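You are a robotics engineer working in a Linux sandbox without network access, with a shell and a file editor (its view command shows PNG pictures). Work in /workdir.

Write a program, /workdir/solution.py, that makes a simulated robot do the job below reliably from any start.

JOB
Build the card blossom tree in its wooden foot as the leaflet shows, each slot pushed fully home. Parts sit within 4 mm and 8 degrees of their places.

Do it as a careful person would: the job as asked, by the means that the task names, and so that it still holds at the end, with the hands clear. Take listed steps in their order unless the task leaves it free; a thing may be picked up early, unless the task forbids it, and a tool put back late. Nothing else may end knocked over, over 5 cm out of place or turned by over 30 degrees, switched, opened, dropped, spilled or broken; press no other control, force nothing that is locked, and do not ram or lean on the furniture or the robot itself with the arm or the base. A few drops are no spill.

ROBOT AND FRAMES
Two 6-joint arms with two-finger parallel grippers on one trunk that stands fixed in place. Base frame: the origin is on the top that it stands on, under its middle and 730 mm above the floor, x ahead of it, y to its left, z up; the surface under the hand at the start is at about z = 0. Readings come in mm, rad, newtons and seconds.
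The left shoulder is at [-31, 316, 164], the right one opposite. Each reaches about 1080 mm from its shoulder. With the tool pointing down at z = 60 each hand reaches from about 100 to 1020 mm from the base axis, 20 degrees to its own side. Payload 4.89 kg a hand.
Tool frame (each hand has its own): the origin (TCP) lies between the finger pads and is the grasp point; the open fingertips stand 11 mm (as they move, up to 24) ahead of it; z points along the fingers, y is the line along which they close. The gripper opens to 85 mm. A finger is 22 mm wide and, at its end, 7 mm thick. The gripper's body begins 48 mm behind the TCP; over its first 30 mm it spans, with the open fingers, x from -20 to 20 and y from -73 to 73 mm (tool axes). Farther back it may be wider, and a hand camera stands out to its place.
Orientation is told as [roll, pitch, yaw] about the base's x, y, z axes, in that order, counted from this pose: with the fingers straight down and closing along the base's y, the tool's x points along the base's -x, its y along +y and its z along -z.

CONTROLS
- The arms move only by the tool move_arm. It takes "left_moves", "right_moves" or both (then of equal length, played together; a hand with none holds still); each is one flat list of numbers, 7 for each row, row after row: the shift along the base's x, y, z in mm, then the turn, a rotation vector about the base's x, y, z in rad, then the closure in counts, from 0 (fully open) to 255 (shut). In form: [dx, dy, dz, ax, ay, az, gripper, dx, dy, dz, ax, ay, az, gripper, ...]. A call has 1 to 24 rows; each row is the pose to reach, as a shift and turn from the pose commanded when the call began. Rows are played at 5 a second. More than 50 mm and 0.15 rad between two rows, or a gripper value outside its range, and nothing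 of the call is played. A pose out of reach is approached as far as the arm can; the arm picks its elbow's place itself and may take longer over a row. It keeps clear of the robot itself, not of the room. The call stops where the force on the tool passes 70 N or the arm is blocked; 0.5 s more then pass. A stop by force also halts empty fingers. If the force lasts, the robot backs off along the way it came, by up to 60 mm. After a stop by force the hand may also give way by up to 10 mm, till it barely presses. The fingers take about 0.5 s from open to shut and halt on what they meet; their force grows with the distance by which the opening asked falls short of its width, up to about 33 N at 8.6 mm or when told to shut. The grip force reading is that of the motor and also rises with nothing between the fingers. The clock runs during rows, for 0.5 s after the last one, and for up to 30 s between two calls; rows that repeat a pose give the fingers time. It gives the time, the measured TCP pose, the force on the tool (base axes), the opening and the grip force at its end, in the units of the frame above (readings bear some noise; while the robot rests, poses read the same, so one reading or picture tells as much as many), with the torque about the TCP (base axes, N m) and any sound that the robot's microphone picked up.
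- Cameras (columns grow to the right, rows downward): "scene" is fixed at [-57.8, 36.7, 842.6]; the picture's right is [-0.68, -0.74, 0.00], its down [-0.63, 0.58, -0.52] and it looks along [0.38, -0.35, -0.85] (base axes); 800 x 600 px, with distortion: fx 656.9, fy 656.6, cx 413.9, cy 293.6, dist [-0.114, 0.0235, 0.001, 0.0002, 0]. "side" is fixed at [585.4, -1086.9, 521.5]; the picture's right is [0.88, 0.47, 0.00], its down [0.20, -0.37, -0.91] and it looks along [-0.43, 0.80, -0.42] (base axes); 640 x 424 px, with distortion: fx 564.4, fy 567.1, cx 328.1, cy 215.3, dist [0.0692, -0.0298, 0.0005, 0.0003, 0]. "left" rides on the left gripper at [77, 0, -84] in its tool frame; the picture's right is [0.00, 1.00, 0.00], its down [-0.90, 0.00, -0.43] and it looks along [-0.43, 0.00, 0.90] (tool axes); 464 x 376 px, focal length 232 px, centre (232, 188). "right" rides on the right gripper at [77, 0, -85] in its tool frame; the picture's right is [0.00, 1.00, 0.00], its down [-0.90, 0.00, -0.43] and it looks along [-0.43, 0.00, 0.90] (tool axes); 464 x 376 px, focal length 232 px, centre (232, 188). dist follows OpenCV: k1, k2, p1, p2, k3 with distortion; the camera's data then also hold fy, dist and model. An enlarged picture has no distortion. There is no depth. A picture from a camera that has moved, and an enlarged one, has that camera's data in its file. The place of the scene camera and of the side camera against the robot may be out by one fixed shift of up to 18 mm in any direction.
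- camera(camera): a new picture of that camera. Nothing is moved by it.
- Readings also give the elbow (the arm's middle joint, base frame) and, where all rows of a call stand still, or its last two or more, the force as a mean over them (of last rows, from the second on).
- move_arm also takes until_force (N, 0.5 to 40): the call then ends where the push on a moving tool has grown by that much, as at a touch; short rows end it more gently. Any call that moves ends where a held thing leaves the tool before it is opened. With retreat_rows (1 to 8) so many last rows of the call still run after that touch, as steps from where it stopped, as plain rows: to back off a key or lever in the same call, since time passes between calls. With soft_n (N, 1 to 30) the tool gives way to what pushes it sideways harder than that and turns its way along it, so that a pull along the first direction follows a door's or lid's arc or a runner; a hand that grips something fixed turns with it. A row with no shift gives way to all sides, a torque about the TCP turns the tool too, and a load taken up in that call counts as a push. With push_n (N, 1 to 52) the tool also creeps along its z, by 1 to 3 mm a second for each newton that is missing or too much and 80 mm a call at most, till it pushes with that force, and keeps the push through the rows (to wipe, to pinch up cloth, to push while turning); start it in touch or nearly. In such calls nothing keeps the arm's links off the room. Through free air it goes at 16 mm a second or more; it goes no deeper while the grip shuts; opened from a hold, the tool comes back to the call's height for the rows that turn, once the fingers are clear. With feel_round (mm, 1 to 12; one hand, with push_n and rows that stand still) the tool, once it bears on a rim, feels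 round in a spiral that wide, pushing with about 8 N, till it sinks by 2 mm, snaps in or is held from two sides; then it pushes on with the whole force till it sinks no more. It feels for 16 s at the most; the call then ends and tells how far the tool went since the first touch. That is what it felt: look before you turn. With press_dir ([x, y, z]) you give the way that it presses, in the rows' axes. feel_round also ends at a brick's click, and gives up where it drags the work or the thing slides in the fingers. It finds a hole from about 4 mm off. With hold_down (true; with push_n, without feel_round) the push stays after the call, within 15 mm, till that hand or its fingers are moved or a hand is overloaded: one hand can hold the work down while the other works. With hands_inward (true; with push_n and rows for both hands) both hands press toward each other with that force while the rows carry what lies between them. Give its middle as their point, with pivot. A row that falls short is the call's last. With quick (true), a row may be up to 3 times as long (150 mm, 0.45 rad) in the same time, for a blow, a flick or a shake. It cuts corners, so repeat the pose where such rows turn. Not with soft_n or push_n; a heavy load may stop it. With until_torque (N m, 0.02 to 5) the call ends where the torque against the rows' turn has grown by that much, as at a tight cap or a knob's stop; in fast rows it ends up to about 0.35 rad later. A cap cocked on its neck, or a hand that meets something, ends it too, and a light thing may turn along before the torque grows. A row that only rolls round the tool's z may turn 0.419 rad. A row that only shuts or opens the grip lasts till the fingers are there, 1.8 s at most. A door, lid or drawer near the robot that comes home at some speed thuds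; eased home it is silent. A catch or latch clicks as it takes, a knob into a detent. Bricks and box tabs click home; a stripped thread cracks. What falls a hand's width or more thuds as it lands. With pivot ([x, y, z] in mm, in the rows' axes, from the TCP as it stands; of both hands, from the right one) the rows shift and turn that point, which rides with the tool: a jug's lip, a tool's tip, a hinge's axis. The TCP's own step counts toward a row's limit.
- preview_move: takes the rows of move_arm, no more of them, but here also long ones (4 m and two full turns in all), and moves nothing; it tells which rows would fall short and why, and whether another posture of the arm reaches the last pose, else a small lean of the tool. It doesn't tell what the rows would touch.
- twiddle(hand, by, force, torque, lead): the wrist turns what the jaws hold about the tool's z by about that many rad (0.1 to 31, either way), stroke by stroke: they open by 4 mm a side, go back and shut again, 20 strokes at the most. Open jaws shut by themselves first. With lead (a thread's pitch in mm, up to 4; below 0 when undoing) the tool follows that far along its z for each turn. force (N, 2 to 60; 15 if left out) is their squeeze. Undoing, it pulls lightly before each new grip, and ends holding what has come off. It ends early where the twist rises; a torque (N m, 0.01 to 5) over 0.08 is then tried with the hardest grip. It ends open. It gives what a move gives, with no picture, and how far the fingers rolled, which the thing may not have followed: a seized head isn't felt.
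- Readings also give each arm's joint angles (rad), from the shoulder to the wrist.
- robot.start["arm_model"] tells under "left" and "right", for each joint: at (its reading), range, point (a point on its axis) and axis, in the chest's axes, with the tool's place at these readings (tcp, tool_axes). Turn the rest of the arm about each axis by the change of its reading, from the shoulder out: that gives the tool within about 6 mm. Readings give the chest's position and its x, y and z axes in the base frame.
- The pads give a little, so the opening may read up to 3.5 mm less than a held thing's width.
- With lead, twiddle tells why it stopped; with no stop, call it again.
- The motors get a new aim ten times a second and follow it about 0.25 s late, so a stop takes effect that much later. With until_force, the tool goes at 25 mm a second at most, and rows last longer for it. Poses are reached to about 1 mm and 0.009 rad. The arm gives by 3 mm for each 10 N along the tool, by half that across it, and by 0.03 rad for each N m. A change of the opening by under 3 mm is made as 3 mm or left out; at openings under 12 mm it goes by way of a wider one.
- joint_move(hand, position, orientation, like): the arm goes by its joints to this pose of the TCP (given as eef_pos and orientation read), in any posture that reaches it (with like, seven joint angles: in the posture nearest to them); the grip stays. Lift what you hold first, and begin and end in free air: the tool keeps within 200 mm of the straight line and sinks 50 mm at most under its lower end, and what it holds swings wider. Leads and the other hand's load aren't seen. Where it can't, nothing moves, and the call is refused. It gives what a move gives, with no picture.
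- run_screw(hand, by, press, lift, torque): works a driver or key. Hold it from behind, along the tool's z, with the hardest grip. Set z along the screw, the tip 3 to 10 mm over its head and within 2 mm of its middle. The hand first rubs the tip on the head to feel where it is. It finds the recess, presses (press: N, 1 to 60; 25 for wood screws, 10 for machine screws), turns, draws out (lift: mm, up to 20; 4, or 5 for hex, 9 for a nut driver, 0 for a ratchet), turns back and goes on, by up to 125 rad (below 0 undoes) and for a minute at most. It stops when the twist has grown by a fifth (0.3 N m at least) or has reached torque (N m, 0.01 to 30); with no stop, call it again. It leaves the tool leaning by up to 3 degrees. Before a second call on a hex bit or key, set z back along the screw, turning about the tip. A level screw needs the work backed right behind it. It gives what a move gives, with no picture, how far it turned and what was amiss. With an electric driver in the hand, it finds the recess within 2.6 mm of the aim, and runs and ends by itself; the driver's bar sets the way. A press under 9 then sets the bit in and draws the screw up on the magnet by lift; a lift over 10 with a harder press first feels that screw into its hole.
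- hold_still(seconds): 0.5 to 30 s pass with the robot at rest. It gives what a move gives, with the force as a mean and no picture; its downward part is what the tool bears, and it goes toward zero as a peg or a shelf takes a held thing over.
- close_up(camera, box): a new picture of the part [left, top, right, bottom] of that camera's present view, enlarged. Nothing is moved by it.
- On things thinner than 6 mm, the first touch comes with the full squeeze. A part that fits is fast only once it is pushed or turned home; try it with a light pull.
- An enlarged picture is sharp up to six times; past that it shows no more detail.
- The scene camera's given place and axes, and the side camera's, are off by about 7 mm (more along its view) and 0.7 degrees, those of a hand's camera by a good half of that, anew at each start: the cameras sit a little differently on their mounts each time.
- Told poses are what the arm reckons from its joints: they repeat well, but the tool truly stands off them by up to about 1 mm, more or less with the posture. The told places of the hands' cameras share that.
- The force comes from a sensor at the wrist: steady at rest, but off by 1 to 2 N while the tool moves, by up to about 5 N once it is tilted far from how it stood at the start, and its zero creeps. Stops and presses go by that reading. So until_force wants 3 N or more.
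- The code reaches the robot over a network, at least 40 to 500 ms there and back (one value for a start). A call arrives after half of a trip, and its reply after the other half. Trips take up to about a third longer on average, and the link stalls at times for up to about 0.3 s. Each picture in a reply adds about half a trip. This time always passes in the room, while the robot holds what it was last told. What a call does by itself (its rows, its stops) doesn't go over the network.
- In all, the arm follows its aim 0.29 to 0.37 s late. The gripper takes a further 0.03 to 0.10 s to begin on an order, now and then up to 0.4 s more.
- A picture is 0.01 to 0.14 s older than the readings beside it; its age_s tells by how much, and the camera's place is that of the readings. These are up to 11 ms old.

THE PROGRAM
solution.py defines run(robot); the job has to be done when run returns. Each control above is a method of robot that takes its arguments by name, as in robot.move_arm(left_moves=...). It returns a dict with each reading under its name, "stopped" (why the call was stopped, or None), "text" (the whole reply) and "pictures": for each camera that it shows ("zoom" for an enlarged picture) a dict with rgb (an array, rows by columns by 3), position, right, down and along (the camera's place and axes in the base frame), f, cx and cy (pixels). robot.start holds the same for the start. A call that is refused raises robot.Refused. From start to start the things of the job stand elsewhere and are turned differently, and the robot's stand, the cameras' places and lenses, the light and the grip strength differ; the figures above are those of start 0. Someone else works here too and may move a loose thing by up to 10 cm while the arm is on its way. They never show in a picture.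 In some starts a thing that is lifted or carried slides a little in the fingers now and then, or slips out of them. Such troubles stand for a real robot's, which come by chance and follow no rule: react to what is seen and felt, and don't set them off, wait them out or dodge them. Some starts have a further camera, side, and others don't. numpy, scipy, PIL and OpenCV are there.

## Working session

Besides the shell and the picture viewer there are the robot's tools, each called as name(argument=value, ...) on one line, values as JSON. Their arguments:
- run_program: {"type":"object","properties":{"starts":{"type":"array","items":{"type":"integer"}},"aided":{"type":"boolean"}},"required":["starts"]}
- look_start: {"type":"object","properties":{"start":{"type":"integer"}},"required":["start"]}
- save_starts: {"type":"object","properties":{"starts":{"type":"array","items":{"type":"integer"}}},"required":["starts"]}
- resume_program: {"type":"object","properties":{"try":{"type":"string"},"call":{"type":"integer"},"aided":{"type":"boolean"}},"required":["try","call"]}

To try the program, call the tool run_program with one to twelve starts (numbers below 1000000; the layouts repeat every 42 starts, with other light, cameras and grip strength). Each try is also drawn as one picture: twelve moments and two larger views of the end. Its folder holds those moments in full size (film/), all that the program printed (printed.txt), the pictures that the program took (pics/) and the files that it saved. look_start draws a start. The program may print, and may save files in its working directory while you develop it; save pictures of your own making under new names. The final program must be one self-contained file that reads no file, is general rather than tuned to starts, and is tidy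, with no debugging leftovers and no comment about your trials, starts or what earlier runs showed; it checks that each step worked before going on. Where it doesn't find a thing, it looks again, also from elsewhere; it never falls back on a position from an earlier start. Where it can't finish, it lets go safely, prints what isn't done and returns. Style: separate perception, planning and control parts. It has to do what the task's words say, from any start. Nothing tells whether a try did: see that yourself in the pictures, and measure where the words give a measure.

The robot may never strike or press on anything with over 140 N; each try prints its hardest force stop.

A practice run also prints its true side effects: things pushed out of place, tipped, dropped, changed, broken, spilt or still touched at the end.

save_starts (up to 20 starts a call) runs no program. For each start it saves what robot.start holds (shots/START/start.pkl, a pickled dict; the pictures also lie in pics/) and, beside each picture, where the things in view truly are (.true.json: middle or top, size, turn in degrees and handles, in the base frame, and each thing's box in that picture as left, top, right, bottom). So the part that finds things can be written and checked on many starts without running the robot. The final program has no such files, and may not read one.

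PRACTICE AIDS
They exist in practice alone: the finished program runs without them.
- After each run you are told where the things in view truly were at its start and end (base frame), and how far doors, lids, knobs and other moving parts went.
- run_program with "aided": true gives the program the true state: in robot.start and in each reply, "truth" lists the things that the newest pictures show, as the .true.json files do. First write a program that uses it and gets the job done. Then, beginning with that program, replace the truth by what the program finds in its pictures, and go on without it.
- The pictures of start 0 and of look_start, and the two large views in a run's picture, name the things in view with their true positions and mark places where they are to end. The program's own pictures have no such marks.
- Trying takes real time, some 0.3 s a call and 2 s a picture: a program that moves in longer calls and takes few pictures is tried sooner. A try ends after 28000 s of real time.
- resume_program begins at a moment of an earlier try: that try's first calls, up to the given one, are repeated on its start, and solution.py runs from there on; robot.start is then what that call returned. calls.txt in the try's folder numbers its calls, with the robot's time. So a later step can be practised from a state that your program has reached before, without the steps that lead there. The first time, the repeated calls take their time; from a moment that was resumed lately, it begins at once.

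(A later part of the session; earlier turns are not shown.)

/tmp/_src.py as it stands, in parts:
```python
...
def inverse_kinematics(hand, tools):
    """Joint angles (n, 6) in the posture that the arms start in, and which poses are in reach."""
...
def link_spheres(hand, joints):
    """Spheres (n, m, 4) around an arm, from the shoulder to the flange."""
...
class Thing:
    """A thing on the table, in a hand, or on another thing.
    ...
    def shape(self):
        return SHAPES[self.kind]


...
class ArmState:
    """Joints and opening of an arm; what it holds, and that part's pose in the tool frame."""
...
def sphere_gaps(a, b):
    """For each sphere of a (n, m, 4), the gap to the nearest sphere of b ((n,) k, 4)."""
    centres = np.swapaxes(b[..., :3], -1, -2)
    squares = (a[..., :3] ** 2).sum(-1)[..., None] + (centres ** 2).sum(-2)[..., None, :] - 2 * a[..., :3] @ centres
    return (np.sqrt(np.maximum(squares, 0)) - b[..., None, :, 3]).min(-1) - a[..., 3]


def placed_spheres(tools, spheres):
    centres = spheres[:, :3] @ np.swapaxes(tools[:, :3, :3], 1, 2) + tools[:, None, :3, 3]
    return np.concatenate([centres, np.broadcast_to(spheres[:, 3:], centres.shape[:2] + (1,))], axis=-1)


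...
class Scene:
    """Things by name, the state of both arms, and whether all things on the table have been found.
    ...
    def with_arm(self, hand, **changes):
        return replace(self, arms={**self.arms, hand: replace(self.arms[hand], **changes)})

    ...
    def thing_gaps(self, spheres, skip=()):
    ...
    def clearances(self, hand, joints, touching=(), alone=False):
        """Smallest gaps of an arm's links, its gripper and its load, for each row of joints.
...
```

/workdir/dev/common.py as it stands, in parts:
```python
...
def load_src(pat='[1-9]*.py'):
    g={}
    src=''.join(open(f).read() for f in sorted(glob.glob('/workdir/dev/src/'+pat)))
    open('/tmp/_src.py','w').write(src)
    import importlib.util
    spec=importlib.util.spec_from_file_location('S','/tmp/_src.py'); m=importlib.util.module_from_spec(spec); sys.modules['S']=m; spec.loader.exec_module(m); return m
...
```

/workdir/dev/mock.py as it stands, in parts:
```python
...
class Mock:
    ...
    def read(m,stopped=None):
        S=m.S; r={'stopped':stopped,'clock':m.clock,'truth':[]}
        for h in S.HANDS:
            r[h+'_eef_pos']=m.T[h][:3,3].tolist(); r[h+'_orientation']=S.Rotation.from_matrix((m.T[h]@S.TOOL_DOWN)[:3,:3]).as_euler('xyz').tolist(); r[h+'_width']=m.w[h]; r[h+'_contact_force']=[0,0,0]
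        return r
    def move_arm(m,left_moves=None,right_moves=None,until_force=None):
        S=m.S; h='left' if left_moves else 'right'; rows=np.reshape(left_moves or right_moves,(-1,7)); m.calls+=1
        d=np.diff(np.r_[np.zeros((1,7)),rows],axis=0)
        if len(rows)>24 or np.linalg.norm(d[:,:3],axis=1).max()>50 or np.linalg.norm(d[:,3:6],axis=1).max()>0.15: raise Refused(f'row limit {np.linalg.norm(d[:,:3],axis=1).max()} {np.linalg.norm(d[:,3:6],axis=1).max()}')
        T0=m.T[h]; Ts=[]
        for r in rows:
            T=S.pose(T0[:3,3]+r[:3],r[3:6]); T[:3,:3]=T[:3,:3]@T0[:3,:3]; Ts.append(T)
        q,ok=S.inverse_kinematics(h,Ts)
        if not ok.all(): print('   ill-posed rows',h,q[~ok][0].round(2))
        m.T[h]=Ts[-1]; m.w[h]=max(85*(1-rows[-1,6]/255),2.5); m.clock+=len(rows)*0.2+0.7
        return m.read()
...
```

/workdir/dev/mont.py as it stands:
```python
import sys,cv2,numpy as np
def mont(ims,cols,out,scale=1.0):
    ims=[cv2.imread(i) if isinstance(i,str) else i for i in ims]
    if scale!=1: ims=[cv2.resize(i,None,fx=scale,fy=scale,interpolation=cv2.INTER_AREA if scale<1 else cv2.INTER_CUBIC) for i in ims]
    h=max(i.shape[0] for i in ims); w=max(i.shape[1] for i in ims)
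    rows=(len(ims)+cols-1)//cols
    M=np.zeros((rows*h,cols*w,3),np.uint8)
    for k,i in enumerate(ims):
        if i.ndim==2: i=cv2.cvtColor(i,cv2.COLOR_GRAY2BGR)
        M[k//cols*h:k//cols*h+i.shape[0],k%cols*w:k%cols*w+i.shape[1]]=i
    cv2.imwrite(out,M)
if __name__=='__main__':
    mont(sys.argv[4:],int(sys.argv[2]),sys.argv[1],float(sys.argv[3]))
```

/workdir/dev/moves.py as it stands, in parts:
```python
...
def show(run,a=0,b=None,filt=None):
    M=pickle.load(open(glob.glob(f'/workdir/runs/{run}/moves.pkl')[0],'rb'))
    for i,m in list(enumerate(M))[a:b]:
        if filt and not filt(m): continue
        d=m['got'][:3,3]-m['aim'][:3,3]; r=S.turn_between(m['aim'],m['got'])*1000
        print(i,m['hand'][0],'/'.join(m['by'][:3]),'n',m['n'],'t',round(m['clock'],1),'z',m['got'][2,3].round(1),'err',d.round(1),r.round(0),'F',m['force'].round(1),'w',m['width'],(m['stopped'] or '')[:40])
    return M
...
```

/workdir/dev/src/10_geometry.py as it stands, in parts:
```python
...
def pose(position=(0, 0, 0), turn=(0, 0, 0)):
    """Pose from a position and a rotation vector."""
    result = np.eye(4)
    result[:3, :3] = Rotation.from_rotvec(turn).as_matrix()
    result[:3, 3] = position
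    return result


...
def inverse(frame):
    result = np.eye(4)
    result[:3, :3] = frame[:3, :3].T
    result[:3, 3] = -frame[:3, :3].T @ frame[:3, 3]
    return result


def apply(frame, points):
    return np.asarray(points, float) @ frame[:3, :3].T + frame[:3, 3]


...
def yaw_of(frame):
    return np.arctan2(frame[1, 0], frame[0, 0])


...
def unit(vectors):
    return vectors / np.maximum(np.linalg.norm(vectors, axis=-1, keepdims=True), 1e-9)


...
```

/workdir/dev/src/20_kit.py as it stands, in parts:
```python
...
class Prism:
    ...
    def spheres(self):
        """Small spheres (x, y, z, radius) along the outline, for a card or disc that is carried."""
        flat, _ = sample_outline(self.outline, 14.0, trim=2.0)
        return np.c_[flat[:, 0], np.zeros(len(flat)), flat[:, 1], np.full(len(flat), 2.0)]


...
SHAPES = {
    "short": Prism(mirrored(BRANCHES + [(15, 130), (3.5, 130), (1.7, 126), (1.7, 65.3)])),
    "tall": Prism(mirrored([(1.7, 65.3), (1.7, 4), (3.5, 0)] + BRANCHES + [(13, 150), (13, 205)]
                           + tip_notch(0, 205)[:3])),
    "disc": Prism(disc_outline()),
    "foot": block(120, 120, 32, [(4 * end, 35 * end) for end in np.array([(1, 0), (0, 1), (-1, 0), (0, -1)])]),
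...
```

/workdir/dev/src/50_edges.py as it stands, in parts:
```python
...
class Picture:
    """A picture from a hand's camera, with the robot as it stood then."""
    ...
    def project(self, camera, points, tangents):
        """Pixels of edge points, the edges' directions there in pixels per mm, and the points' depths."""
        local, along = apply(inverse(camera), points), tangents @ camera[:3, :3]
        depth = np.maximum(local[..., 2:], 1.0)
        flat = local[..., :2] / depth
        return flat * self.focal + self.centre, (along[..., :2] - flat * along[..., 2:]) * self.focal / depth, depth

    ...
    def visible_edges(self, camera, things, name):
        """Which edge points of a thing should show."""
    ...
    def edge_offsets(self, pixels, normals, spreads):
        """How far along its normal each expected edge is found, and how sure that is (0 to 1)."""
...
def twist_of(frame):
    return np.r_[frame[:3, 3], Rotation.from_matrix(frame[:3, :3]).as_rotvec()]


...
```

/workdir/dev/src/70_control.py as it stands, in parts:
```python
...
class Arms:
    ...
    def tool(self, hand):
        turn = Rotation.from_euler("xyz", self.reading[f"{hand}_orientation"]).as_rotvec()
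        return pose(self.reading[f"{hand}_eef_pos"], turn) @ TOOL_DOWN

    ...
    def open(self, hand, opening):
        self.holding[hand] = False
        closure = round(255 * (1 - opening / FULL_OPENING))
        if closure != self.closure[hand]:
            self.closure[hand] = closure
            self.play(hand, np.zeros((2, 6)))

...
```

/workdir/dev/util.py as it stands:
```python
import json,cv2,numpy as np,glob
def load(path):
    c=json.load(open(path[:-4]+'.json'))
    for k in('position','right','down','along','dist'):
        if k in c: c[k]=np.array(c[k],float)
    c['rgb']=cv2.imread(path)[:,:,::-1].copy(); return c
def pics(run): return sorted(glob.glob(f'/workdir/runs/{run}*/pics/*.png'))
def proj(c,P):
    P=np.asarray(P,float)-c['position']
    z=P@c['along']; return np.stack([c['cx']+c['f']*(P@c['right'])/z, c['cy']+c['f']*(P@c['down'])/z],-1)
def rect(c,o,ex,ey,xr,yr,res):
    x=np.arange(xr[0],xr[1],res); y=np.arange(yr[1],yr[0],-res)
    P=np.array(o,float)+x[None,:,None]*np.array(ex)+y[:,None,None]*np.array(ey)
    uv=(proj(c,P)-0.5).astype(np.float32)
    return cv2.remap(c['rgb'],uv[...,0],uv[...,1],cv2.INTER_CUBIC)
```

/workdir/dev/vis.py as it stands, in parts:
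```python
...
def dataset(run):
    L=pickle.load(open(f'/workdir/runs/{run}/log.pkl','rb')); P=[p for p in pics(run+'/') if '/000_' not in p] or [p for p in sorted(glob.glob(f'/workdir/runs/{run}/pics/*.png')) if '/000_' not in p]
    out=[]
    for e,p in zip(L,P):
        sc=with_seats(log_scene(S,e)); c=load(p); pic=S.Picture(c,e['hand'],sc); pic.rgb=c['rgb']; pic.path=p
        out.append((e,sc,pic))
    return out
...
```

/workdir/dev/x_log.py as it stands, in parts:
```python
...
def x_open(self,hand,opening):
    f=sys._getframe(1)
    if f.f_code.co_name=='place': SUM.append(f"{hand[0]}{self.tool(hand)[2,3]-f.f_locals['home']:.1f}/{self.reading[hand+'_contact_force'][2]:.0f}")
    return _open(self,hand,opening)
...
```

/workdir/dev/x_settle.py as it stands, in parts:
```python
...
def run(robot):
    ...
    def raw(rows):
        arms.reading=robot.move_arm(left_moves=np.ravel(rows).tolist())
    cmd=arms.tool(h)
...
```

run_program(starts=[45,44,56], aided=true)

```text
start 45: the program ran to its end; ended at 69 s after 26 calls; force stops 0; side effects: none; picture: runs/022_start45/film.png
truly, at the start (base frame, mm): tree foot middle [278.0, -303.0, 16.0], turned 61.0 degrees; short trunk card middle [292.0, -526.0, 93.0], turned -101.0 degrees; tall trunk card middle [361.0, -539.0, 113.0], turned -101.0 degrees; blossom disc middle [199.0, -136.0, 35.0], turned -66.0 degrees; blossom disc middle [234.0, -121.0, 35.0], turned -66.0 degrees; blossom disc middle [269.0, -105.0, 35.0], turned -66.0 degrees; blossom disc middle [303.0, -90.0, 35.0], turned -66.0 degrees; blossom disc middle [338.0, -74.0, 35.0], turned -66.0 degrees; blossom disc middle [321.0, 42.0, 35.0], turned -92.0 degrees; blossom disc middle [359.0, 41.0, 35.0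], turned -92.0 degrees; blossom disc middle [397.0, 39.0, 35.0], turned -92.0 degrees; blossom disc middle [435.0, 38.0, 35.0], turned -92.0 degrees; blossom rack middle [378.0, 40.0, 12.0], turned -92.0 degrees; middle post middle [375.0, 143.0, 72.0], turned 90.0 degrees; trunk stand middle [325.0, -532.0, 15.0], turned -101.0 degrees; blossom rack middle [269.0, -105.0, 12.0], turned -66.0 degrees
truly, at the end (base frame, mm): tree foot middle [278.0, -303.0, 16.0], turned 61.0 degrees; short trunk card middle [292.0, -526.0, 93.0], turned -101.0 degrees; tall trunk card middle [361.0, -539.0, 113.0], turned -101.0 degrees; blossom disc middle [199.0, -136.0, 35.0], turned -66.0 degrees; blossom disc middle [234.0, -121.0, 35.0], turned -66.0 degrees; blossom disc middle [269.0, -105.0, 35.0], turned -66.0 degrees; blossom disc middle [303.0, -90.0, 35.0], turned -66.0 degrees; blossom disc middle [338.0, -74.0, 35.0], turned -66.0 degrees; blossom disc middle [321.0, 42.0, 35.0], turned -92.0 degrees; blossom disc middle [359.0, 41.0, 35.0], turned -92.0 degrees; blossom disc middle [397.0, 39.0, 35.0], turned -92.0 degrees; blossom disc middle [435.0, 38.0, 35.0], turned -92.0 degrees; blossom rack middle [269.0, -105.0, 12.0], turned -66.0 degrees
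Traceback (most recent call last):
  File "solution.py", line 2063, in run
    try: _run(spy)
         ~~~~^^^^^
  File "solution.py", line 2004, in run
    job.build()
    ~~~~~~~~~^^
  File "solution.py", line 1970, in build
    self.calibrate("left", self.survey())
                           ~~~~~~~~~~~^^
  File "solution.py", line 1799, in survey
    raise Trouble(f"not found: {', '.join(missing)}")
<run_path>.Trouble: not found: rack4


min score 0 calls 26 real 121 clock 66.9

start 44: the program ran to its end; ended at 554 s after 238 calls; force stops 0; side effects: trunk tall is still touched; picture: runs/022_start44/film.png
truly, at the start (base frame, mm): tree foot middle [205.0, -332.0, 16.0], turned -21.0 degrees; short trunk card middle [279.0, -546.0, 93.0], turned -90.0 degrees; tall trunk card middle [349.0, -545.0, 113.0], turned -90.0 degrees; blossom disc middle [74.0, -174.0, 35.0], turned -74.0 degrees; blossom disc middle [110.0, -164.0, 35.0], turned -74.0 degrees; blossom disc middle [147.0, -154.0, 35.0], turned -74.0 degrees; blossom disc middle [184.0, -143.0, 35.0], turned -74.0 degrees; blossom disc middle [220.0, -133.0, 35.0], turned -74.0 degrees; blossom disc middle [296.0, -92.0, 35.0], turned -78.0 degrees; blossom disc middle [333.0, -84.0, 35.0], turned -78.0 degrees; blossom disc middle [370.0, -76.0, 35.0], turned -78.0 degrees; blossom disc middle [407.0, -68.0, 35.0], turned -78.0 degrees; leaflet middle [508.0, -371.0, 133.0], turned -84.0 degrees; blossom rack middle [351.0, -80.0, 12.0], turned -78.0 degrees; middle post middle [325.0, 93.0, 72.0], turned 90.0 degrees; trunk stand middle [313.0, -546.0, 15.0], turned -90.0 degrees
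truly, at the end (base frame, mm): tree foot middle [221.0, -296.0, 16.0], turned -2.0 degrees; short trunk card middle [221.0, -297.0, 95.0], turned -2.0 degrees; tall trunk card middle [-172.0, -329.0, 567.0], turned 34.0 degrees; blossom disc middle [74.0, -174.0, 35.0], turned -74.0 degrees; blossom disc middle [110.0, -164.0, 35.0], turned -74.0 degrees; blossom disc middle [147.0, -154.0, 35.0], turned -74.0 degrees; blossom disc middle [184.0, -143.0, 35.0], turned -74.0 degrees; blossom disc middle [220.0, -133.0, 35.0], turned -74.0 degrees; blossom disc middle [296.0, -92.0, 35.0], turned -78.0 degrees; blossom disc middle [333.0, -84.0, 35.0], turned -78.0 degrees; blossom disc middle [370.0, -76.0, 35.0], turned -78.0 degrees; blossom disc middle [407.0, -68.0, 35.0], turned -78.0 degrees
  held tall [ 1.3  0.1  1.1  0.  -0.   0.1]
  at call 154 Place right tall
Setback: tall did not go into its slot.
  held tall [ 0.4  0.3  0.2 -0.  -0.1  0.1]
  at call 176 Place right tall
Setback: tall did not go into its slot.
  held tall [-1.3  0.  -0.5  0.  -0.1  0. ]
  at call 201 Place right tall
Setback: tall did not go into its slot.
  held tall [-0.2 -0.4 -0.7  0.1 -0.1 -0.1]
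  at call 223 Place right tall
Setback: tall did not go into its slot.
faults [] open 9
l-0.1/1/0.7 drag:foot
min score 0.63 calls 238 real 1145 clock 553.4

start 56: the program ran to its end; ended at 65 s after 29 calls; force stops 0; side effects: none; picture: runs/022_start56/film.png
truly, at the start (base frame, mm): tree foot middle [144.0, -157.0, 16.0], turned 13.0 degrees; short trunk card middle [296.0, -373.0, 93.0], turned -93.0 degrees; tall trunk card middle [367.0, -376.0, 113.0], turned -93.0 degrees; blossom disc middle [222.0, 35.0, 35.0], turned -106.0 degrees; blossom disc middle [259.0, 25.0, 35.0], turned -106.0 degrees; blossom disc middle [296.0, 14.0, 35.0], turned -106.0 degrees; blossom disc middle [332.0, 4.0, 35.0], turned -106.0 degrees; blossom disc middle [369.0, -6.0, 35.0], turned -106.0 degrees; blossom disc middle [256.0, 238.0, 35.0], turned -91.0 degrees; blossom disc middle [294.0, 238.0, 35.0], turned -91.0 degrees; blossom disc middle [332.0, 238.0, 35.0], turned -91.0 degrees; blossom disc middle [370.0, 237.0, 35.0], turned -91.0 degrees; leaflet middle [535.0, -79.0, 133.0], turned -94.0 degrees; middle post middle [375.0, 343.0, 72.0], turned 90.0 degrees; blossom rack middle [313.0, 238.0, 12.0], turned -91.0 degrees; trunk stand middle [330.0, -375.0, 15.0], turned -93.0 degrees
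truly, at the end (base frame, mm): tree foot middle [144.0, -157.0, 16.0], turned 13.0 degrees; short trunk card middle [296.0, -373.0, 93.0], turned -93.0 degrees; tall trunk card middle [367.0, -376.0, 113.0], turned -93.0 degrees; blossom disc middle [222.0, 35.0, 35.0], turned -106.0 degrees; blossom disc middle [259.0, 25.0, 35.0], turned -106.0 degrees; blossom disc middle [296.0, 14.0, 35.0], turned -106.0 degrees; blossom disc middle [332.0, 4.0, 35.0], turned -106.0 degrees; blossom disc middle [369.0, -6.0, 35.0], turned -106.0 degrees; blossom disc middle [256.0, 238.0, 35.0], turned -91.0 degrees; blossom disc middle [294.0, 238.0, 35.0], turned -91.0 degrees; blossom disc middle [332.0, 238.0, 35.0], turned -91.0 degrees; blossom disc middle [370.0, 237.0, 35.0], turned -91.0 degrees; leaflet middle [535.0, -79.0, 133.0], turned -94.0 degrees; blossom rack middle [296.0, 14.0, 12.0], turned -106.0 degrees
Traceback (most recent call last):
  File "solution.py", line 2063, in run
    try: _run(spy)
         ~~~~^^^^^
  File "solution.py", line 2004, in run
    job.build()
    ~~~~~~~~~^^
  File "solution.py", line 1970, in build
    self.calibrate("left", self.survey())
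                           ~~~~~~~~~~~^^
  File "solution.py", line 1799, in survey
    raise Trouble(f"not found: {', '.join(missing)}")
<run_path>.Trouble: not found: rack4


min score 0 calls 29 real 123 clock 64.3
```

```bash
cd /workdir/dev; export OMP_NUM_THREADS=1 OPENBLAS_NUM_THREADS=1; cat > v2.py <<'E'
import sys; sys.path.insert(0,'/workdir/dev')
from common import *
from util import load
from mont import mont
import numpy as np,cv2
np.set_printoptions(precision=2,suppress=True,linewidth=200)
S=load_src('[1-7]*.py')
def scene_of(e,known=True): return S.Scene({n:S.Thing(*t) for n,t in e['things'].items()},{h:S.ArmState(*a) for h,a in e['arms'].items()},known)
def log(run): return pickle.load(open(f'/workdir/runs/{run}/log.pkl','rb'))
def moves(run): return pickle.load(open(f'/workdir/runs/{run}/moves.pkl','rb'))
def pic(run,e):
    p=glob.glob(f"/workdir/runs/{run}/pics/{e['n']:03d}_*.png")[0]; c=load(p); P=S.Picture(c,e['hand'],scene_of(e)); P.rgb=c['rgb']; P.path=p; return P
def overlay(pic,camera,things,names=None,scale=2,spread=0.8):
    im=cv2.resize(pic.rgb[:,:,::-1],None,fx=scale,fy=scale,interpolation=cv2.INTER_CUBIC)
    for n in names or things:
        t=things[n]; m=pic.visible_edges(camera,things,n)
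        if not m.any(): continue
        P=S.apply(t.pose,t.shape.edges.points[m]); T=t.shape.edges.tangents[m]@t.pose[:3,:3].T
        px,runs,d=pic.project(camera,P,T); nr=S.unit(runs[:,::-1]*(1,-1)); off,su=pic.edge_offsets(px,nr,np.full(len(px),spread))
        for p,s in zip(px,su):
            cv2.circle(im,tuple(np.round(((p+0.5)*scale-0.5)*16).astype(int).tolist()),int(8*scale),(0,255,0) if s>0.5 else (0,0,255),-1,cv2.LINE_AA,4)
    return im
def show_moves(run,a,b):
    for m in moves(run):
        if a<=m['n']<=b:
            h='left' if 'left_moves' in m['kw'] else 'right' if 'right_moves' in m['kw'] else None; r=m['r']
            if h: print(m['n'],h[0],'<'.join(x for x in m['by'] if x not in('play','follow'))[:38],m['kw'][h+'_moves'][0][:3],m['kw'][h+'_moves'][1],r[h+'_eef_pos'],r[h+'_contact_force'],r[h+'_width'],(r['stopped'] or '')[:30])
E
python - <<'E'
from v2 import *
ims=[]
for run in ('022_start45','022_start56'):
    L=log(run); ims+=[pic(run,e).rgb[:,:,::-1] for e in L[::2]]
mont(ims,4,'/tmp/a.png',0.75)
show_moves('022_start44',136,150)
for e in log('022_start44'):
    if 'score' in e and e['n']<160:
        print(e['n'],e['hand'],e['root'],round(e['score'],2),[(n,S.twist_of(S.inverse(e['fit']['foot'])@p).round(3).tolist()) for n,p in e['fit'].items() if n=='short' and 'foot' in e['fit']],e['fit'][e['root']][:2,3],round(np.degrees(S.yaw_of(e['fit'][e['root']])),1),[(t['name'][:5],t['centre'],t['yaw'],t['tilt']) for t in e['truth'] if t['name'][:4] in('tree','shor','tall')])
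E
```

```text
Traceback (most recent call last):
  File "<stdin>", line 4, in <module>
  File "/workdir/dev/v2.py", line 12, in pic
    p=glob.glob(f"/workdir/runs/{run}/pics/{e['n']:03d}_*.png")[0]; c=load(p); P=S.Picture(c,e['hand'],scene_of(e)); P.rgb=c['rgb']; P.path=p; return P
      ~~~~~~~~~~~~~~~~~~~~~~~~~~~~~~~~~~~~~~~~~~~~~~~~~~~~~~~~~^^^
IndexError: list index out of range
```

View /tmp/a.png

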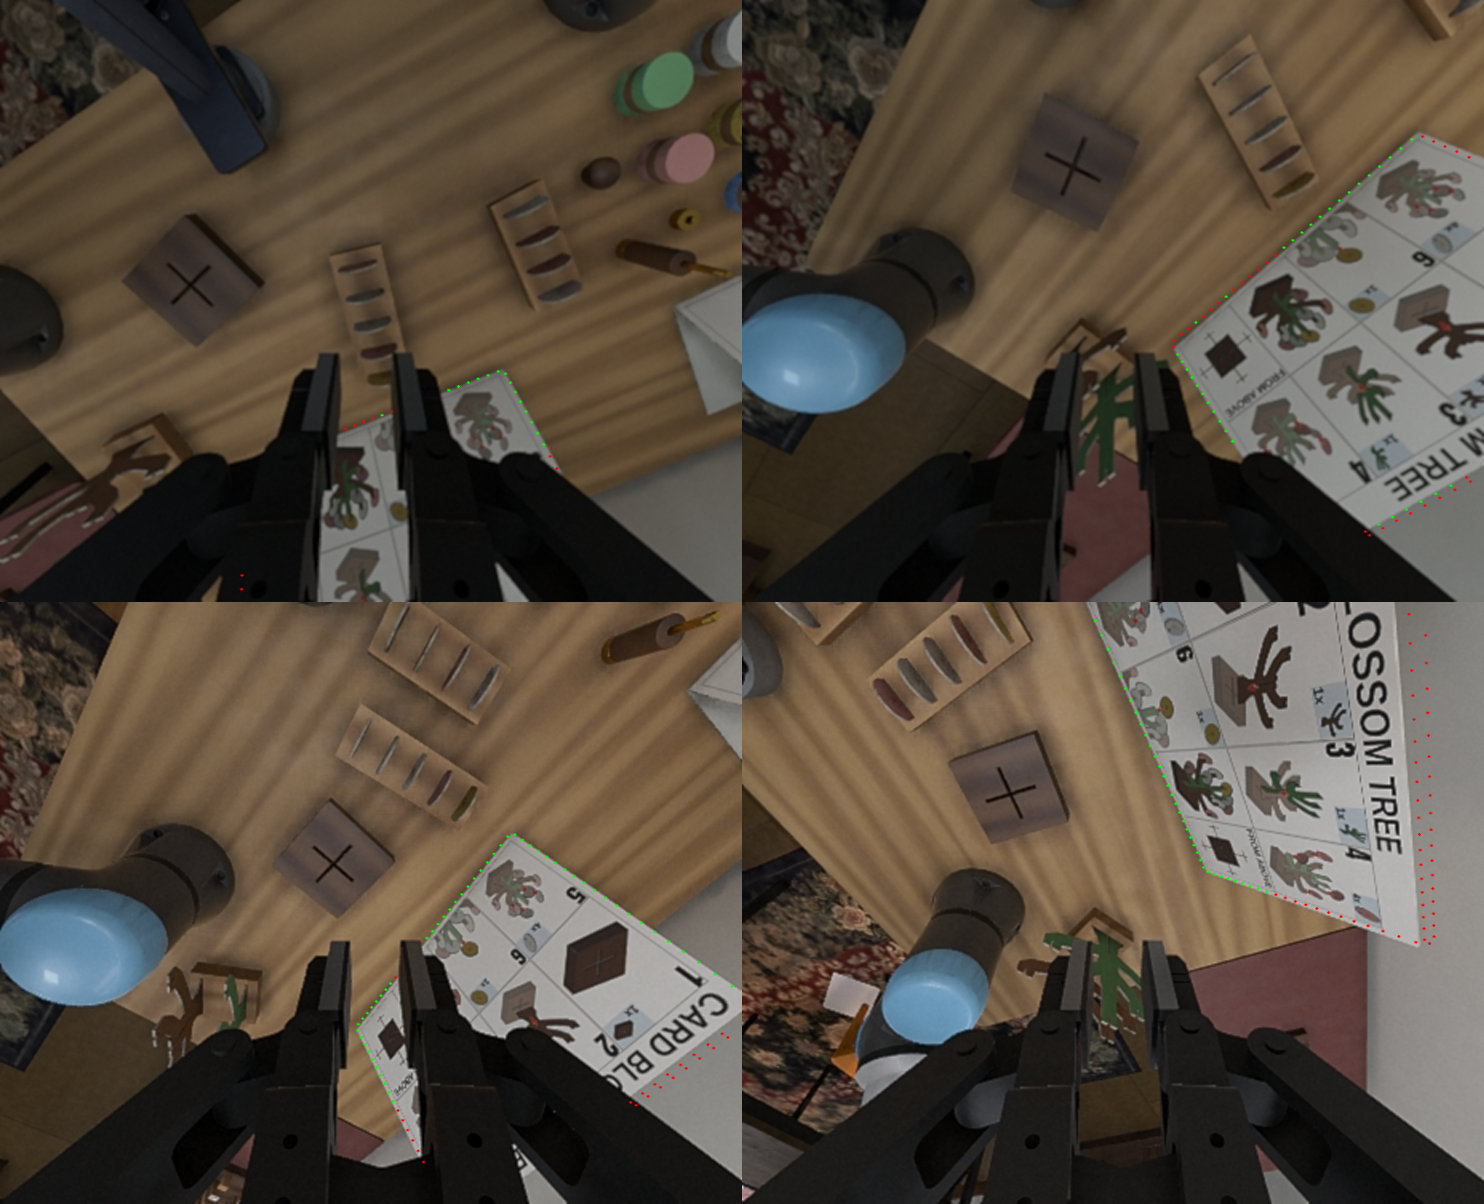

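```bash
cd /workdir; ls runs/022_start45/pics | grep png | tr '\n' ' '; echo; cat runs/022_start45/calls.txt | cut -c1-70 | head -14; cd dev; python -c "
from v2 import *
print([e['n'] for e in log('022_start45')])"; ls ../runs/022_start44/pics | grep -c png; du -sh ../runs
```

```text
000_left.png 000_right.png 000_scene.png 000_side.png 012_left.png 013_zoom.png 017_left.png 018_zoom.png 022_left.png 023_zoom.png 027_left.png 028_zoom.png 032_left.png 033_zoom.png 
1 2.1 s move_arm
2 4.0 s move_arm
3 6.2 s move_arm
4 8.1 s move_arm
5 12.1 s move_arm
6 16.0 s move_arm
7 19.1 s move_arm
8 20.6 s hold_still
9 21.0 s camera
10 21.7 s close_up
11 25.1 s move_arm
12 26.5 s hold_still
13 26.9 s camera
14 27.6 s close_up
[9, 10, 13, 14, 17, 18, 21, 22, 25, 26]
58
355M	../runs
```

```bash
cd /workdir/dev; export OMP_NUM_THREADS=1 OPENBLAS_NUM_THREADS=1; python - <<'E'
s=open('v2.py').read()
s=s.replace("def log(run): return pickle.load(open(f'/workdir/runs/{run}/log.pkl','rb'))","""def log(run):
    L=pickle.load(open(f'/workdir/runs/{run}/log.pkl','rb')); F=sorted((p for p in glob.glob(f'/workdir/runs/{run}/pics/*.png') if '/000_' not in p),key=lambda p:int(os.path.basename(p).split('_')[0]))
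    if len(F)!=len(L): print('pictures',len(F),'log',len(L))
    for e,p in zip(L,F): e['path']=p
    return L""")
s=s.replace("""p=glob.glob(f"/workdir/runs/{run}/pics/{e['n']:03d}_*.png")[0];""","p=e['path'];")
open('v2.py','w').write(s)
E
python - <<'E'
from v2 import *
ims=[]
for run in ('022_start45','022_start56'):
    L=log(run); ims+=[pic(run,e).rgb[:,:,::-1] for e in L[::2]]; print(len(L),[np.round(e['arms']['left'][0],1).tolist() for e in L[::2]])
mont(ims,4,'/tmp/a.png',0.75)
show_moves('022_start44',136,150)
for e in log('022_start44'):
    if 'score' in e and e['n']<160:
        print(e['n'],e['hand'],e['root'],round(e['score'],2),[(n,S.twist_of(S.inverse(e['fit']['foot'])@p).round(3).tolist()) for n,p in e['fit'].items() if n=='short' and 'foot' in e['fit']],e['fit'][e['root']][:2,3],round(np.degrees(S.yaw_of(e['fit'][e['root']])),1),[(t['name'][:5],t['centre'],t['yaw'],t['tilt']) for t in e['truth'] if t['name'][:4] in('tree','shor','tall')])
E
```

```text
10 [[1.0, 0.3, 1.0, 1.4, 1.6, 0.1], [0.9, 0.4, 0.9, 1.5, 1.2, -0.9], [0.9, 0.4, 0.8, 1.2, 1.4, -1.7], [1.1, 0.2, 1.1, 1.8, 1.4, -0.4], [1.0, 0.4, 0.9, 1.1, 1.4, -2.3]]
12 [[0.7, -0.1, 1.4, 1.3, 1.6, 0.4], [1.0, 0.3, 1.0, 1.4, 1.6, 0.1], [0.9, 0.4, 0.9, 1.5, 1.2, -0.9], [0.9, 0.4, 0.7, 1.1, 1.4, -1.7], [1.1, 0.2, 1.1, 1.8, 1.4, -0.4], [1.0, 0.4, 0.9, 1.1, 1.4, -2.3]]
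136 r slide<align<approach<place [0.54, -0.49, 0.6] 1 [220.4, -295.9, 352.2] [-0.1, -1.0, 0.3] 2.9 
138 r shift<align<approach<place<perform [0.67, 0.18, -0.0] 1 [220.4, -295.9, 352.2] [0.1, -1.3, 0.2] 2.9 
140 r shift<align<approach<place<perform [0.67, 0.18, -0.0] 1 [221.3, -295.1, 352.1] [-0.1, -0.6, 0.3] 2.9 
142 r shift<align<approach<place<perform [-0.23, -0.62, -0.0] 1 [221.3, -295.1, 352.1] [-0.2, -0.6, 0.3] 2.9 
144 r shift<align<approach<place<perform [-0.23, -0.62, -0.0] 1 [221.0, -296.4, 351.9] [0.0, -0.6, 0.2] 2.9 
145 r shift<go_to_height<place<perform<build [-0.0, -0.0, -62.64] 21 [221.7, -296.0, 306.4] [-0.1, -1.8, -0.1] 2.9 stopped in row 18 (right hand)
146 r shift<go_to_height<place<perform<build [0.0, 0.0, 45.2] 7 [221.3, -296.1, 351.6] [-0.7, -1.2, -0.8] 2.9 
149 l go<go_to<visit<measure_hold [109.95, -111.62, 0.28] 14 [-43.8, 207.3, 651.8] [-0.3, -0.7, 0.2] 16.7 
150 l go<go_to<visit<measure_hold [155.75, -18.76, -0.25] 14 [111.8, 188.2, 650.9] [0.0, -1.0, -0.2] 16.7 
66 right stand 0.65 [] [ 312.33 -544.94] -89.6 [('tree ', [205.0, -332.0, 16.0], -21.0, 0), ('short', [279.0, -546.0, 93.0], -90.0, 1), ('tall ', [349.0, -545.0, 113.0], -90.0, 1)]
81 left stand 0.7 [] [ 313.2  -545.24] -89.3 [('tree ', [205.0, -332.0, 16.0], -21.0, 0), ('short', [279.0, -546.0, 93.0], -89.0, 0), ('tall ', [-161.0, -338.0, 567.0], 71.0, 15)]
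100 left foot 0.63 [] [ 204.26 -331.19] -20.9 [('tree ', [205.0, -332.0, 16.0], -21.0, 0), ('short', [206.0, -332.0, 140.0], -21.0, 0), ('tall ', [-161.0, -338.0, 567.0], 71.0, 15)]
108 left foot 0.65 [('short', [-0.117, -0.425, 12.041, -0.002, 0.0, -0.003])] [ 204.   -331.11] -20.9 [('tree ', [205.0, -332.0, 16.0], -21.0, 0), ('short', [204.0, -331.0, 95.0], -21.0, 0), ('tall ', [-161.0, -337.0, 567.0], 71.0, 15)]
114 left foot 0.65 [('short', [0.156, -0.133, 12.011, -0.001, 0.0, 0.001])] [ 204.76 -331.22] -20.8 [('tree ', [205.0, -332.0, 16.0], -21.0, 0), ('short', [204.0, -331.0, 95.0], -21.0, 0), ('tall ', [-161.0, -337.0, 567.0], 71.0, 15)]
126 left foot 0.67 [('short', [0.189, -0.143, 12.017, -0.023, 0.0, 0.0])] [ 220.21 -296.16] -1.8 [('tree ', [220.0, -296.0, 16.0], -2.0, 0), ('short', [220.0, -295.0, 95.0], -2.0, 1), ('tall ', [-161.0, -337.0, 567.0], 71.0, 15)]
135 right foot 0.7 [('short', [0.825, -0.027, 12.023, -0.025, 0.004, 0.003])] [ 220.49 -296.5 ] -1.9 [('tree ', [220.0, -296.0, 16.0], -2.0, 0), ('short', [222.0, -295.0, 95.0], -2.0, 2), ('tall ', [220.0, -296.0, 264.0], -91.0, 0)]
148 right foot 0.7 [('short', [0.804, 0.027, 12.013, -0.025, 0.003, 0.001])] [ 220.38 -296.59] -1.8 [('tree ', [220.0, -296.0, 16.0], -2.0, 0), ('short', [221.0, -295.0, 95.0], -2.0, 2), ('tall ', [222.0, -297.0, 265.0], -92.0, 0)]
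```

View /tmp/a.png

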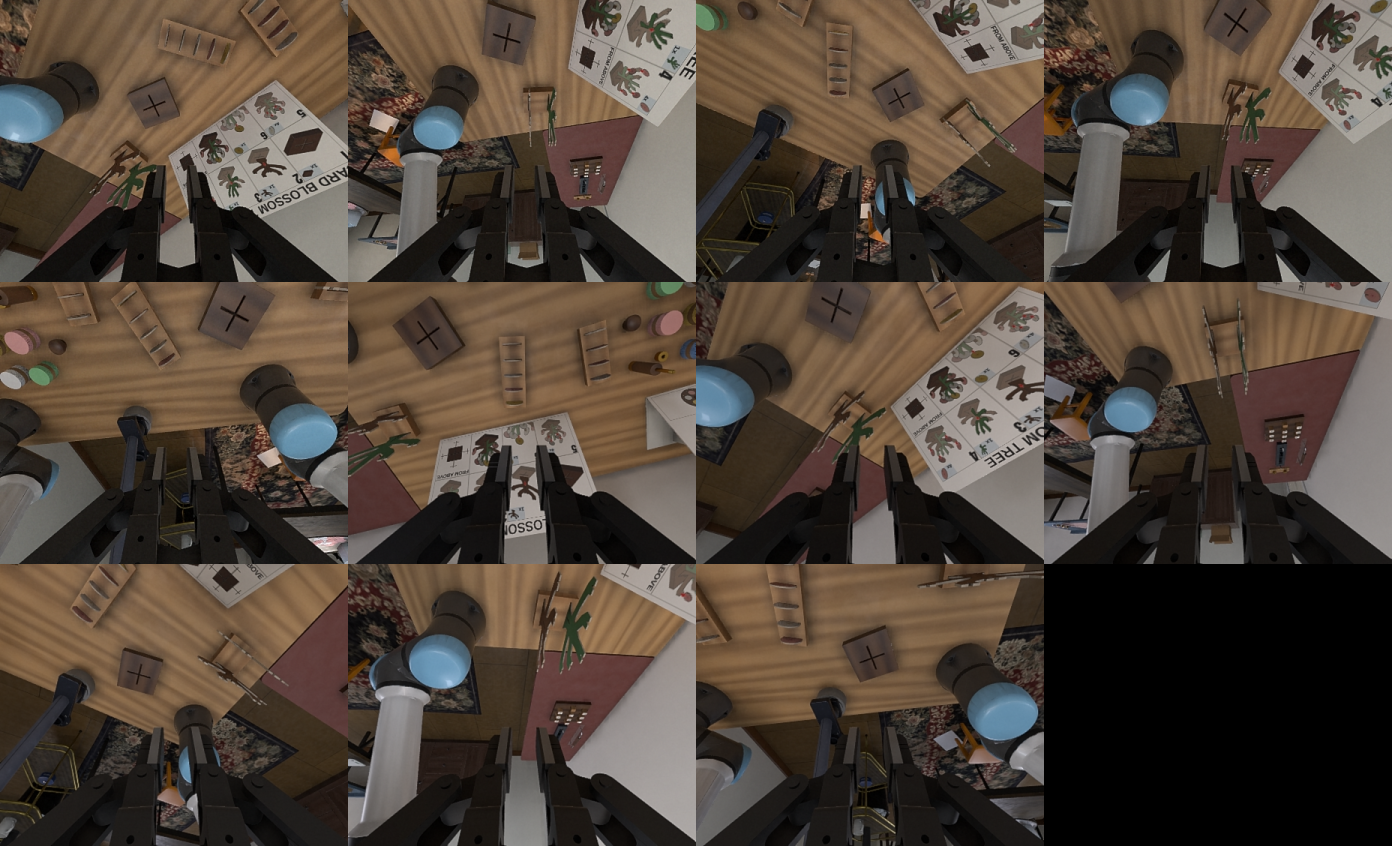

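```bash
cd /workdir/dev; export OMP_NUM_THREADS=1 OPENBLAS_NUM_THREADS=1; python - <<'E'
from v2 import *
for m in moves('022_start44'):
    if m['r']['stopped']: print(m['n'],m['r']['right_eef_pos'],m['r']['right_orientation'],m['r']['right_contact_force'],m['r']['right_ft_torque'],m['text'][:2] if m['n']<150 else '')
for e in log('022_start44'):
    if 'score' in e and e['n']>140:
        print(e['n'],[(n,S.twist_of(S.inverse(e['fit']['foot'])@p).round(3).tolist()) for n,p in e['fit'].items() if n=='short' and 'foot' in e['fit']],e['fit'][e['root']][:2,3],round(np.degrees(S.yaw_of(e['fit'][e['root']])),1),[(t['centre'],t['yaw'],t['tilt']) for t in e['truth'] if t['name'][:4] in('tree','shor','tall')])
L=[e for e in log('022_start44') if 'held_pose' in e['by']][:2]+[e for e in log('022_start44') if e['n']==135]
mont([pic('022_start44',e).rgb[:,:,::-1] for e in L],3,'/tmp/a.png',1.1)
E
```

```text
104 [-154.1, -318.5, 651.2] [-0.002, -0.002, 1.244] [0.1, -0.5, -0.2] [0.04, 0.01, 0.0] ["stopped in row 23 (left hand): the force on the tool changed by as much as was asked; the commanded pose now lies on the row's line, as far along as the tool got"]
145 [221.7, -296.0, 306.4] [0.002, -0.258, -1.606] [-0.1, -1.8, -0.1] [0.26, -0.08, 0.02] ['the right upper arm leant on something, up to 4 N', "stopped in row 18 (right hand): the force on the tool changed by as much as was asked; the commanded pose now lies on the row's line, as far along as the tool got"]
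168 [220.6, -294.5, 219.7] [0.0, -0.26, -1.606] [-0.1, -1.1, -1.1] [0.13, 0.0, 0.03] 
193 [221.0, -294.4, 219.7] [0.0, -0.26, -1.604] [-0.4, -1.3, -0.6] [0.16, -0.05, 0.06] 
215 [221.4, -296.3, 267.4] [-0.007, -0.253, -1.604] [-0.3, -0.3, 1.4] [0.06, 0.01, 0.0] 
148 [('short', [0.804, 0.027, 12.013, -0.025, 0.003, 0.001])] [ 220.38 -296.59] -1.8 [([220.0, -296.0, 16.0], -2.0, 0), ([221.0, -295.0, 95.0], -2.0, 2), ([222.0, -297.0, 265.0], -92.0, 0)]
163 [('short', [0.47, -0.012, 12.007, -0.026, 0.001, -0.0])] [ 220.28 -296.56] -1.8 [([221.0, -296.0, 16.0], -2.0, 0), ([221.0, -295.0, 95.0], -2.0, 2), ([221.0, -296.0, 264.0], -92.0, 0)]
171 [('short', [0.366, 0.061, 12.008, -0.024, 0.0, 0.001])] [ 220.05 -296.47] -1.8 [([221.0, -296.0, 16.0], -2.0, 0), ([221.0, -295.0, 95.0], -2.0, 1), ([220.0, -295.0, 264.0], -92.0, 0)]
184 [('short', [0.396, 0.075, 12.013, -0.023, 0.001, 0.002])] [ 220.25 -296.5 ] -1.9 [([221.0, -296.0, 16.0], -2.0, 0), ([221.0, -295.0, 95.0], -2.0, 1), ([222.0, -295.0, 264.0], -92.0, 0)]
196 [('short', [0.167, 0.157, 12.006, -0.0, 0.0, -0.001])] [ 220.43 -296.74] -1.9 [([221.0, -296.0, 16.0], -2.0, 0), ([221.0, -297.0, 95.0], -2.0, 0), ([221.0, -295.0, 264.0], -92.0, 0)]
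209 [('short', [0.895, 0.066, 12.028, 0.002, 0.005, 0.001])] [ 221.64 -296.51] -1.8 [([221.0, -296.0, 16.0], -2.0, 0), ([222.0, -297.0, 95.0], -2.0, 1), ([220.0, -297.0, 264.0], -92.0, 0)]
218 [('short', [1.006, 0.019, 12.02, 0.001, 0.005, 0.004])] [ 221.61 -296.5 ] -1.8 [([221.0, -296.0, 16.0], -2.0, 0), ([222.0, -297.0, 95.0], -2.0, 1), ([221.0, -297.0, 264.0], -92.0, 1)]
```

View /tmp/a.png

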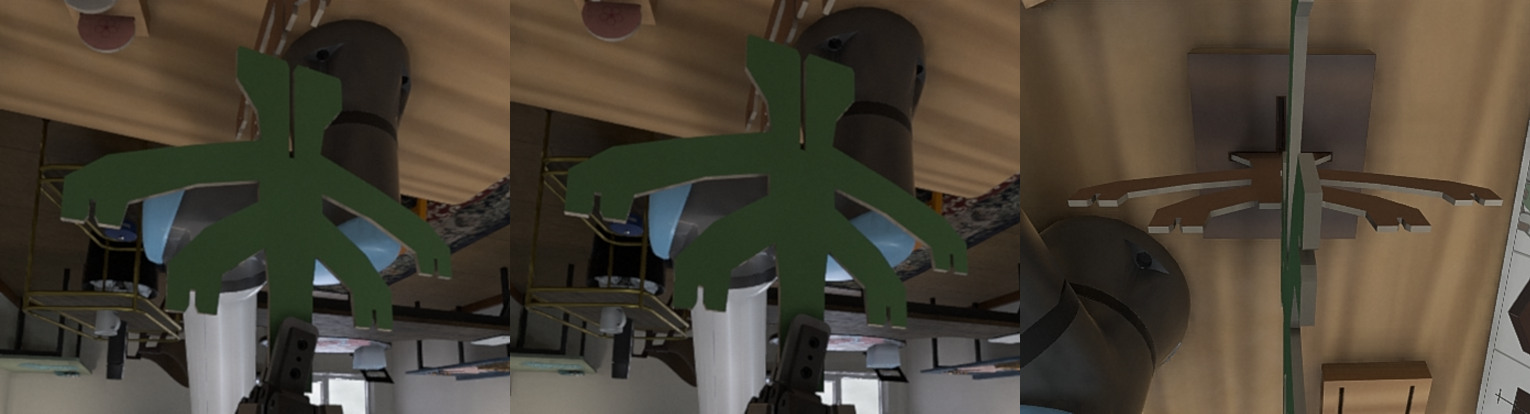

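```bash
cd /workdir/dev; export OMP_NUM_THREADS=1 OPENBLAS_NUM_THREADS=1; python - <<'E'
from v2 import *
M=moves('022_start44'); L=log('022_start44')
print([(m['n'],t) for m in M for t in m['text'] if 'leant' in t or 'thud' in t or 'sound' in t])
e=next(e for e in L if e['n']==148); sc=scene_of(e)
for m in M:
    if m['n'] in(133,144,145,168):
        r=m['r']; T=S.pose(r['right_eef_pos'],S.Rotation.from_euler('xyz',r['right_orientation']).as_rotvec())@S.TOOL_DOWN; q=S.inverse_kinematics('right',T)[0]
        ls=S.link_spheres('right',q); g=sc.thing_gaps(ls,{'tall'})[0]; s2=sc.with_arm('right',joints=q[0]); 
        ld=S.placed_spheres(T[None]@sc.arms['right'].hold,S.SHAPES['tall'].spheres()); gl=S.sphere_gaps(ls,ld[0])[0]
        print(m['n'],q[0],r['right_joint angles'],'links-things',g.min().round(1),g.argmin(),'links-load',gl.min().round(1),gl.argmin(),np.array(s2.clearances('right',q,('foot','short'))).T)
im=cv2.imread('/workdir/runs/022_start44/film.png'); print(im.shape, sorted(os.listdir('/workdir/runs/022_start44/film')))
E
```

```text
[(144, 'the right upper arm leant on something, up to 4 N'), (145, 'the right upper arm leant on something, up to 4 N'), (146, 'the right upper arm leant on something, up to 4 N'), (147, 'the right upper arm leant on something, up to 4 N'), (149, 'the right upper arm leant on something, up to 4 N'), (156, 'the right upper arm leant on something, up to 4 N'), (158, 'the right upper arm leant on something, up to 6 N'), (212, 'the right upper arm leant on something, up to 5 N'), (213, 'the right upper arm leant on something, up to 5 N'), (214, 'the right upper arm leant on something, up to 5 N'), (216, 'the right upper arm leant on something, up to 5 N'), (217, 'the right upper arm leant on something, up to 5 N'), (219, 'the right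 upper arm leant on something, up to 5 N'), (220, 'the right upper arm leant on something, up to 5 N'), (221, 'the right upper arm leant on something, up to 5 N'), (224, 'the right upper arm leant on something, up to 4 N')]
133 [ 0.28 -0.69  2.    1.23  1.82  1.89] [0.284, -0.689, 0.0, 1.998, 1.225, 1.817, 1.892] links-things 22.1 2 links-load 95.3 44 [[22.13 41.79 60.  ]]
144 [ 0.27 -0.69  2.    1.22  1.82  1.89] [0.274, -0.689, 0.0, 1.997, 1.223, 1.817, 1.89] links-things 20.1 2 links-load 95.3 44 [[20.1  41.78 60.  ]]
145 [ 0.28 -0.71  2.12  1.33  1.82  1.89] [0.278, -0.714, 0.0, 2.122, 1.328, 1.817, 1.894] links-things 21.1 2 links-load 95.3 44 [[21.1  41.71 60.  ]]
168 [ 0.29 -0.73  2.35  1.54  1.82  1.9 ] [0.288, -0.726, 0.0, 2.347, 1.538, 1.817, 1.902] links-things 22.2 2 links-load 95.3 44 [[22.15 34.28 28.1 ]]
(1000, 1280, 3) ['00_0s.png', '01_25s.png', '02_66s.png', '03_91s.png', '04_128s.png', '05_165s.png', '06_208s.png', '07_247s.png', '08_311s.png', '09_390s.png', '10_458s.png', '11_554s.png']
```

```bash
cd /workdir/dev; python - <<'E'
from v2 import *
M=moves('022_start44')
for m in M:
    if m['n'] in (141,142,143,144,145,146,147,148,149,150,151,155,156,157,158,159,160,211,212,215,224,225): print(m['n'],m['r']['clock'],m['by'][1:4],m['r']['right_joint angles'][:4],m['r']['right_elbow'],m['r']['right_contact_force'],[t[-12:] for t in m['text'] if 'leant' in t])
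ims=[cv2.imread(f'/workdir/runs/022_start44/film/{n}.png') for n in('08_311s','10_458s')]; print(ims[0].shape)
mont(ims,2,'/tmp/a.png',1.0)
E
```

```text
141 319.3 ['align', 'approach', 'place'] [0.281, -0.684, 0.0, 1.995] [-199.9, -488.1, 493.2] [0.0, -0.9, 0.4] []
142 320.5 ['shift', 'align', 'approach'] [0.281, -0.684, 0.0, 1.995] [-199.9, -488.1, 493.2] [-0.2, -0.6, 0.3] []
143 321.8 ['align', 'approach', 'place'] [0.281, -0.684, 0.0, 1.995] [-199.9, -488.1, 493.2] [0.0, -0.4, 0.4] []
144 323.0 ['shift', 'align', 'approach'] [0.274, -0.689, 0.0, 1.997] [-202.1, -487.0, 492.0] [0.0, -0.6, 0.2] ['g, up to 4 N']
145 327.4 ['shift', 'go_to_height', 'place'] [0.278, -0.714, 0.0, 2.122] [-210.1, -490.1, 485.2] [-0.1, -1.8, -0.1] ['g, up to 4 N']
146 329.7 ['shift', 'go_to_height', 'place'] [0.278, -0.689, 0.0, 1.998] [-201.8, -487.9, 492.3] [-0.7, -1.2, -0.8] ['g, up to 4 N']
147 331.0 ['look', 'place', 'perform'] [0.278, -0.689, 0.0, 1.998] [-201.8, -487.9, 492.3] [-0.5, -1.4, -0.7] ['g, up to 4 N']
149 335.8 ['follow', 'go', 'go_to'] [0.278, -0.689, 0.0, 1.998] [-202.1, -487.0, 492.1] [-0.7, -1.2, -0.7] ['g, up to 4 N']
150 339.5 ['follow', 'go', 'go_to'] [0.278, -0.689, 0.0, 1.998] [-202.1, -487.0, 492.1] [-0.6, -1.3, -0.7] []
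151 343.5 ['follow', 'go', 'go_to'] [0.278, -0.689, 0.0, 1.998] [-202.1, -487.0, 492.1] [-0.6, -1.1, -0.6] []
155 349.1 ['open', 'recover', 'build'] [0.278, -0.689, 0.0, 1.998] [-202.1, -487.0, 492.1] [-0.6, -1.3, -0.6] []
156 355.1 ['follow', 'go', 'rest'] [0.279, -0.689, 0.0, 1.998] [-202.1, -488.0, 492.1] [-0.6, -1.1, -0.8] ['g, up to 4 N']
157 358.5 ['follow', 'go', 'rest'] [0.279, -0.689, 0.0, 1.998] [-202.1, -488.0, 492.1] [-0.6, -1.2, -0.8] []
158 360.6 ['follow', 'go', 'go_to'] [0.286, -0.578, 0.0, 1.635] [-164.9, -479.0, 520.2] [-0.7, -1.4, -1.3] ['g, up to 6 N']
159 361.8 ['approach', 'place', 'perform'] [0.286, -0.579, 0.0, 1.635] [-164.9, -479.0, 520.2] [-0.6, -1.5, -1.0] []
211 491.2 ['align', 'approach', 'place'] [0.272, -0.691, 0.0, 2.0] [-202.9, -486.1, 491.9] [-0.3, -1.5, 0.2] []
212 492.4 ['shift', 'align', 'approach'] [0.269, -0.689, 0.0, 2.0] [-202.0, -485.0, 492.0] [-0.6, -1.7, 0.0] ['g, up to 5 N']
215 501.5 ['shift', 'go_to_height', 'place'] [0.267, -0.728, 0.0, 2.225] [-214.0, -488.0, 481.1] [-0.3, -0.3, 1.4] []
224 524.3 ['follow', 'go', 'rest'] [2.103, -0.3, 0.0, 0.901] [118.0, -531.9, 569.8] [-0.1, -0.4, -1.0] ['g, up to 4 N']
225 526.8 ['follow', 'go', 'go_to'] [2.103, -0.3, 0.0, 0.901] [118.0, -531.9, 569.8] [-0.1, -0.6, -1.1] []
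(400, 640, 3)
```

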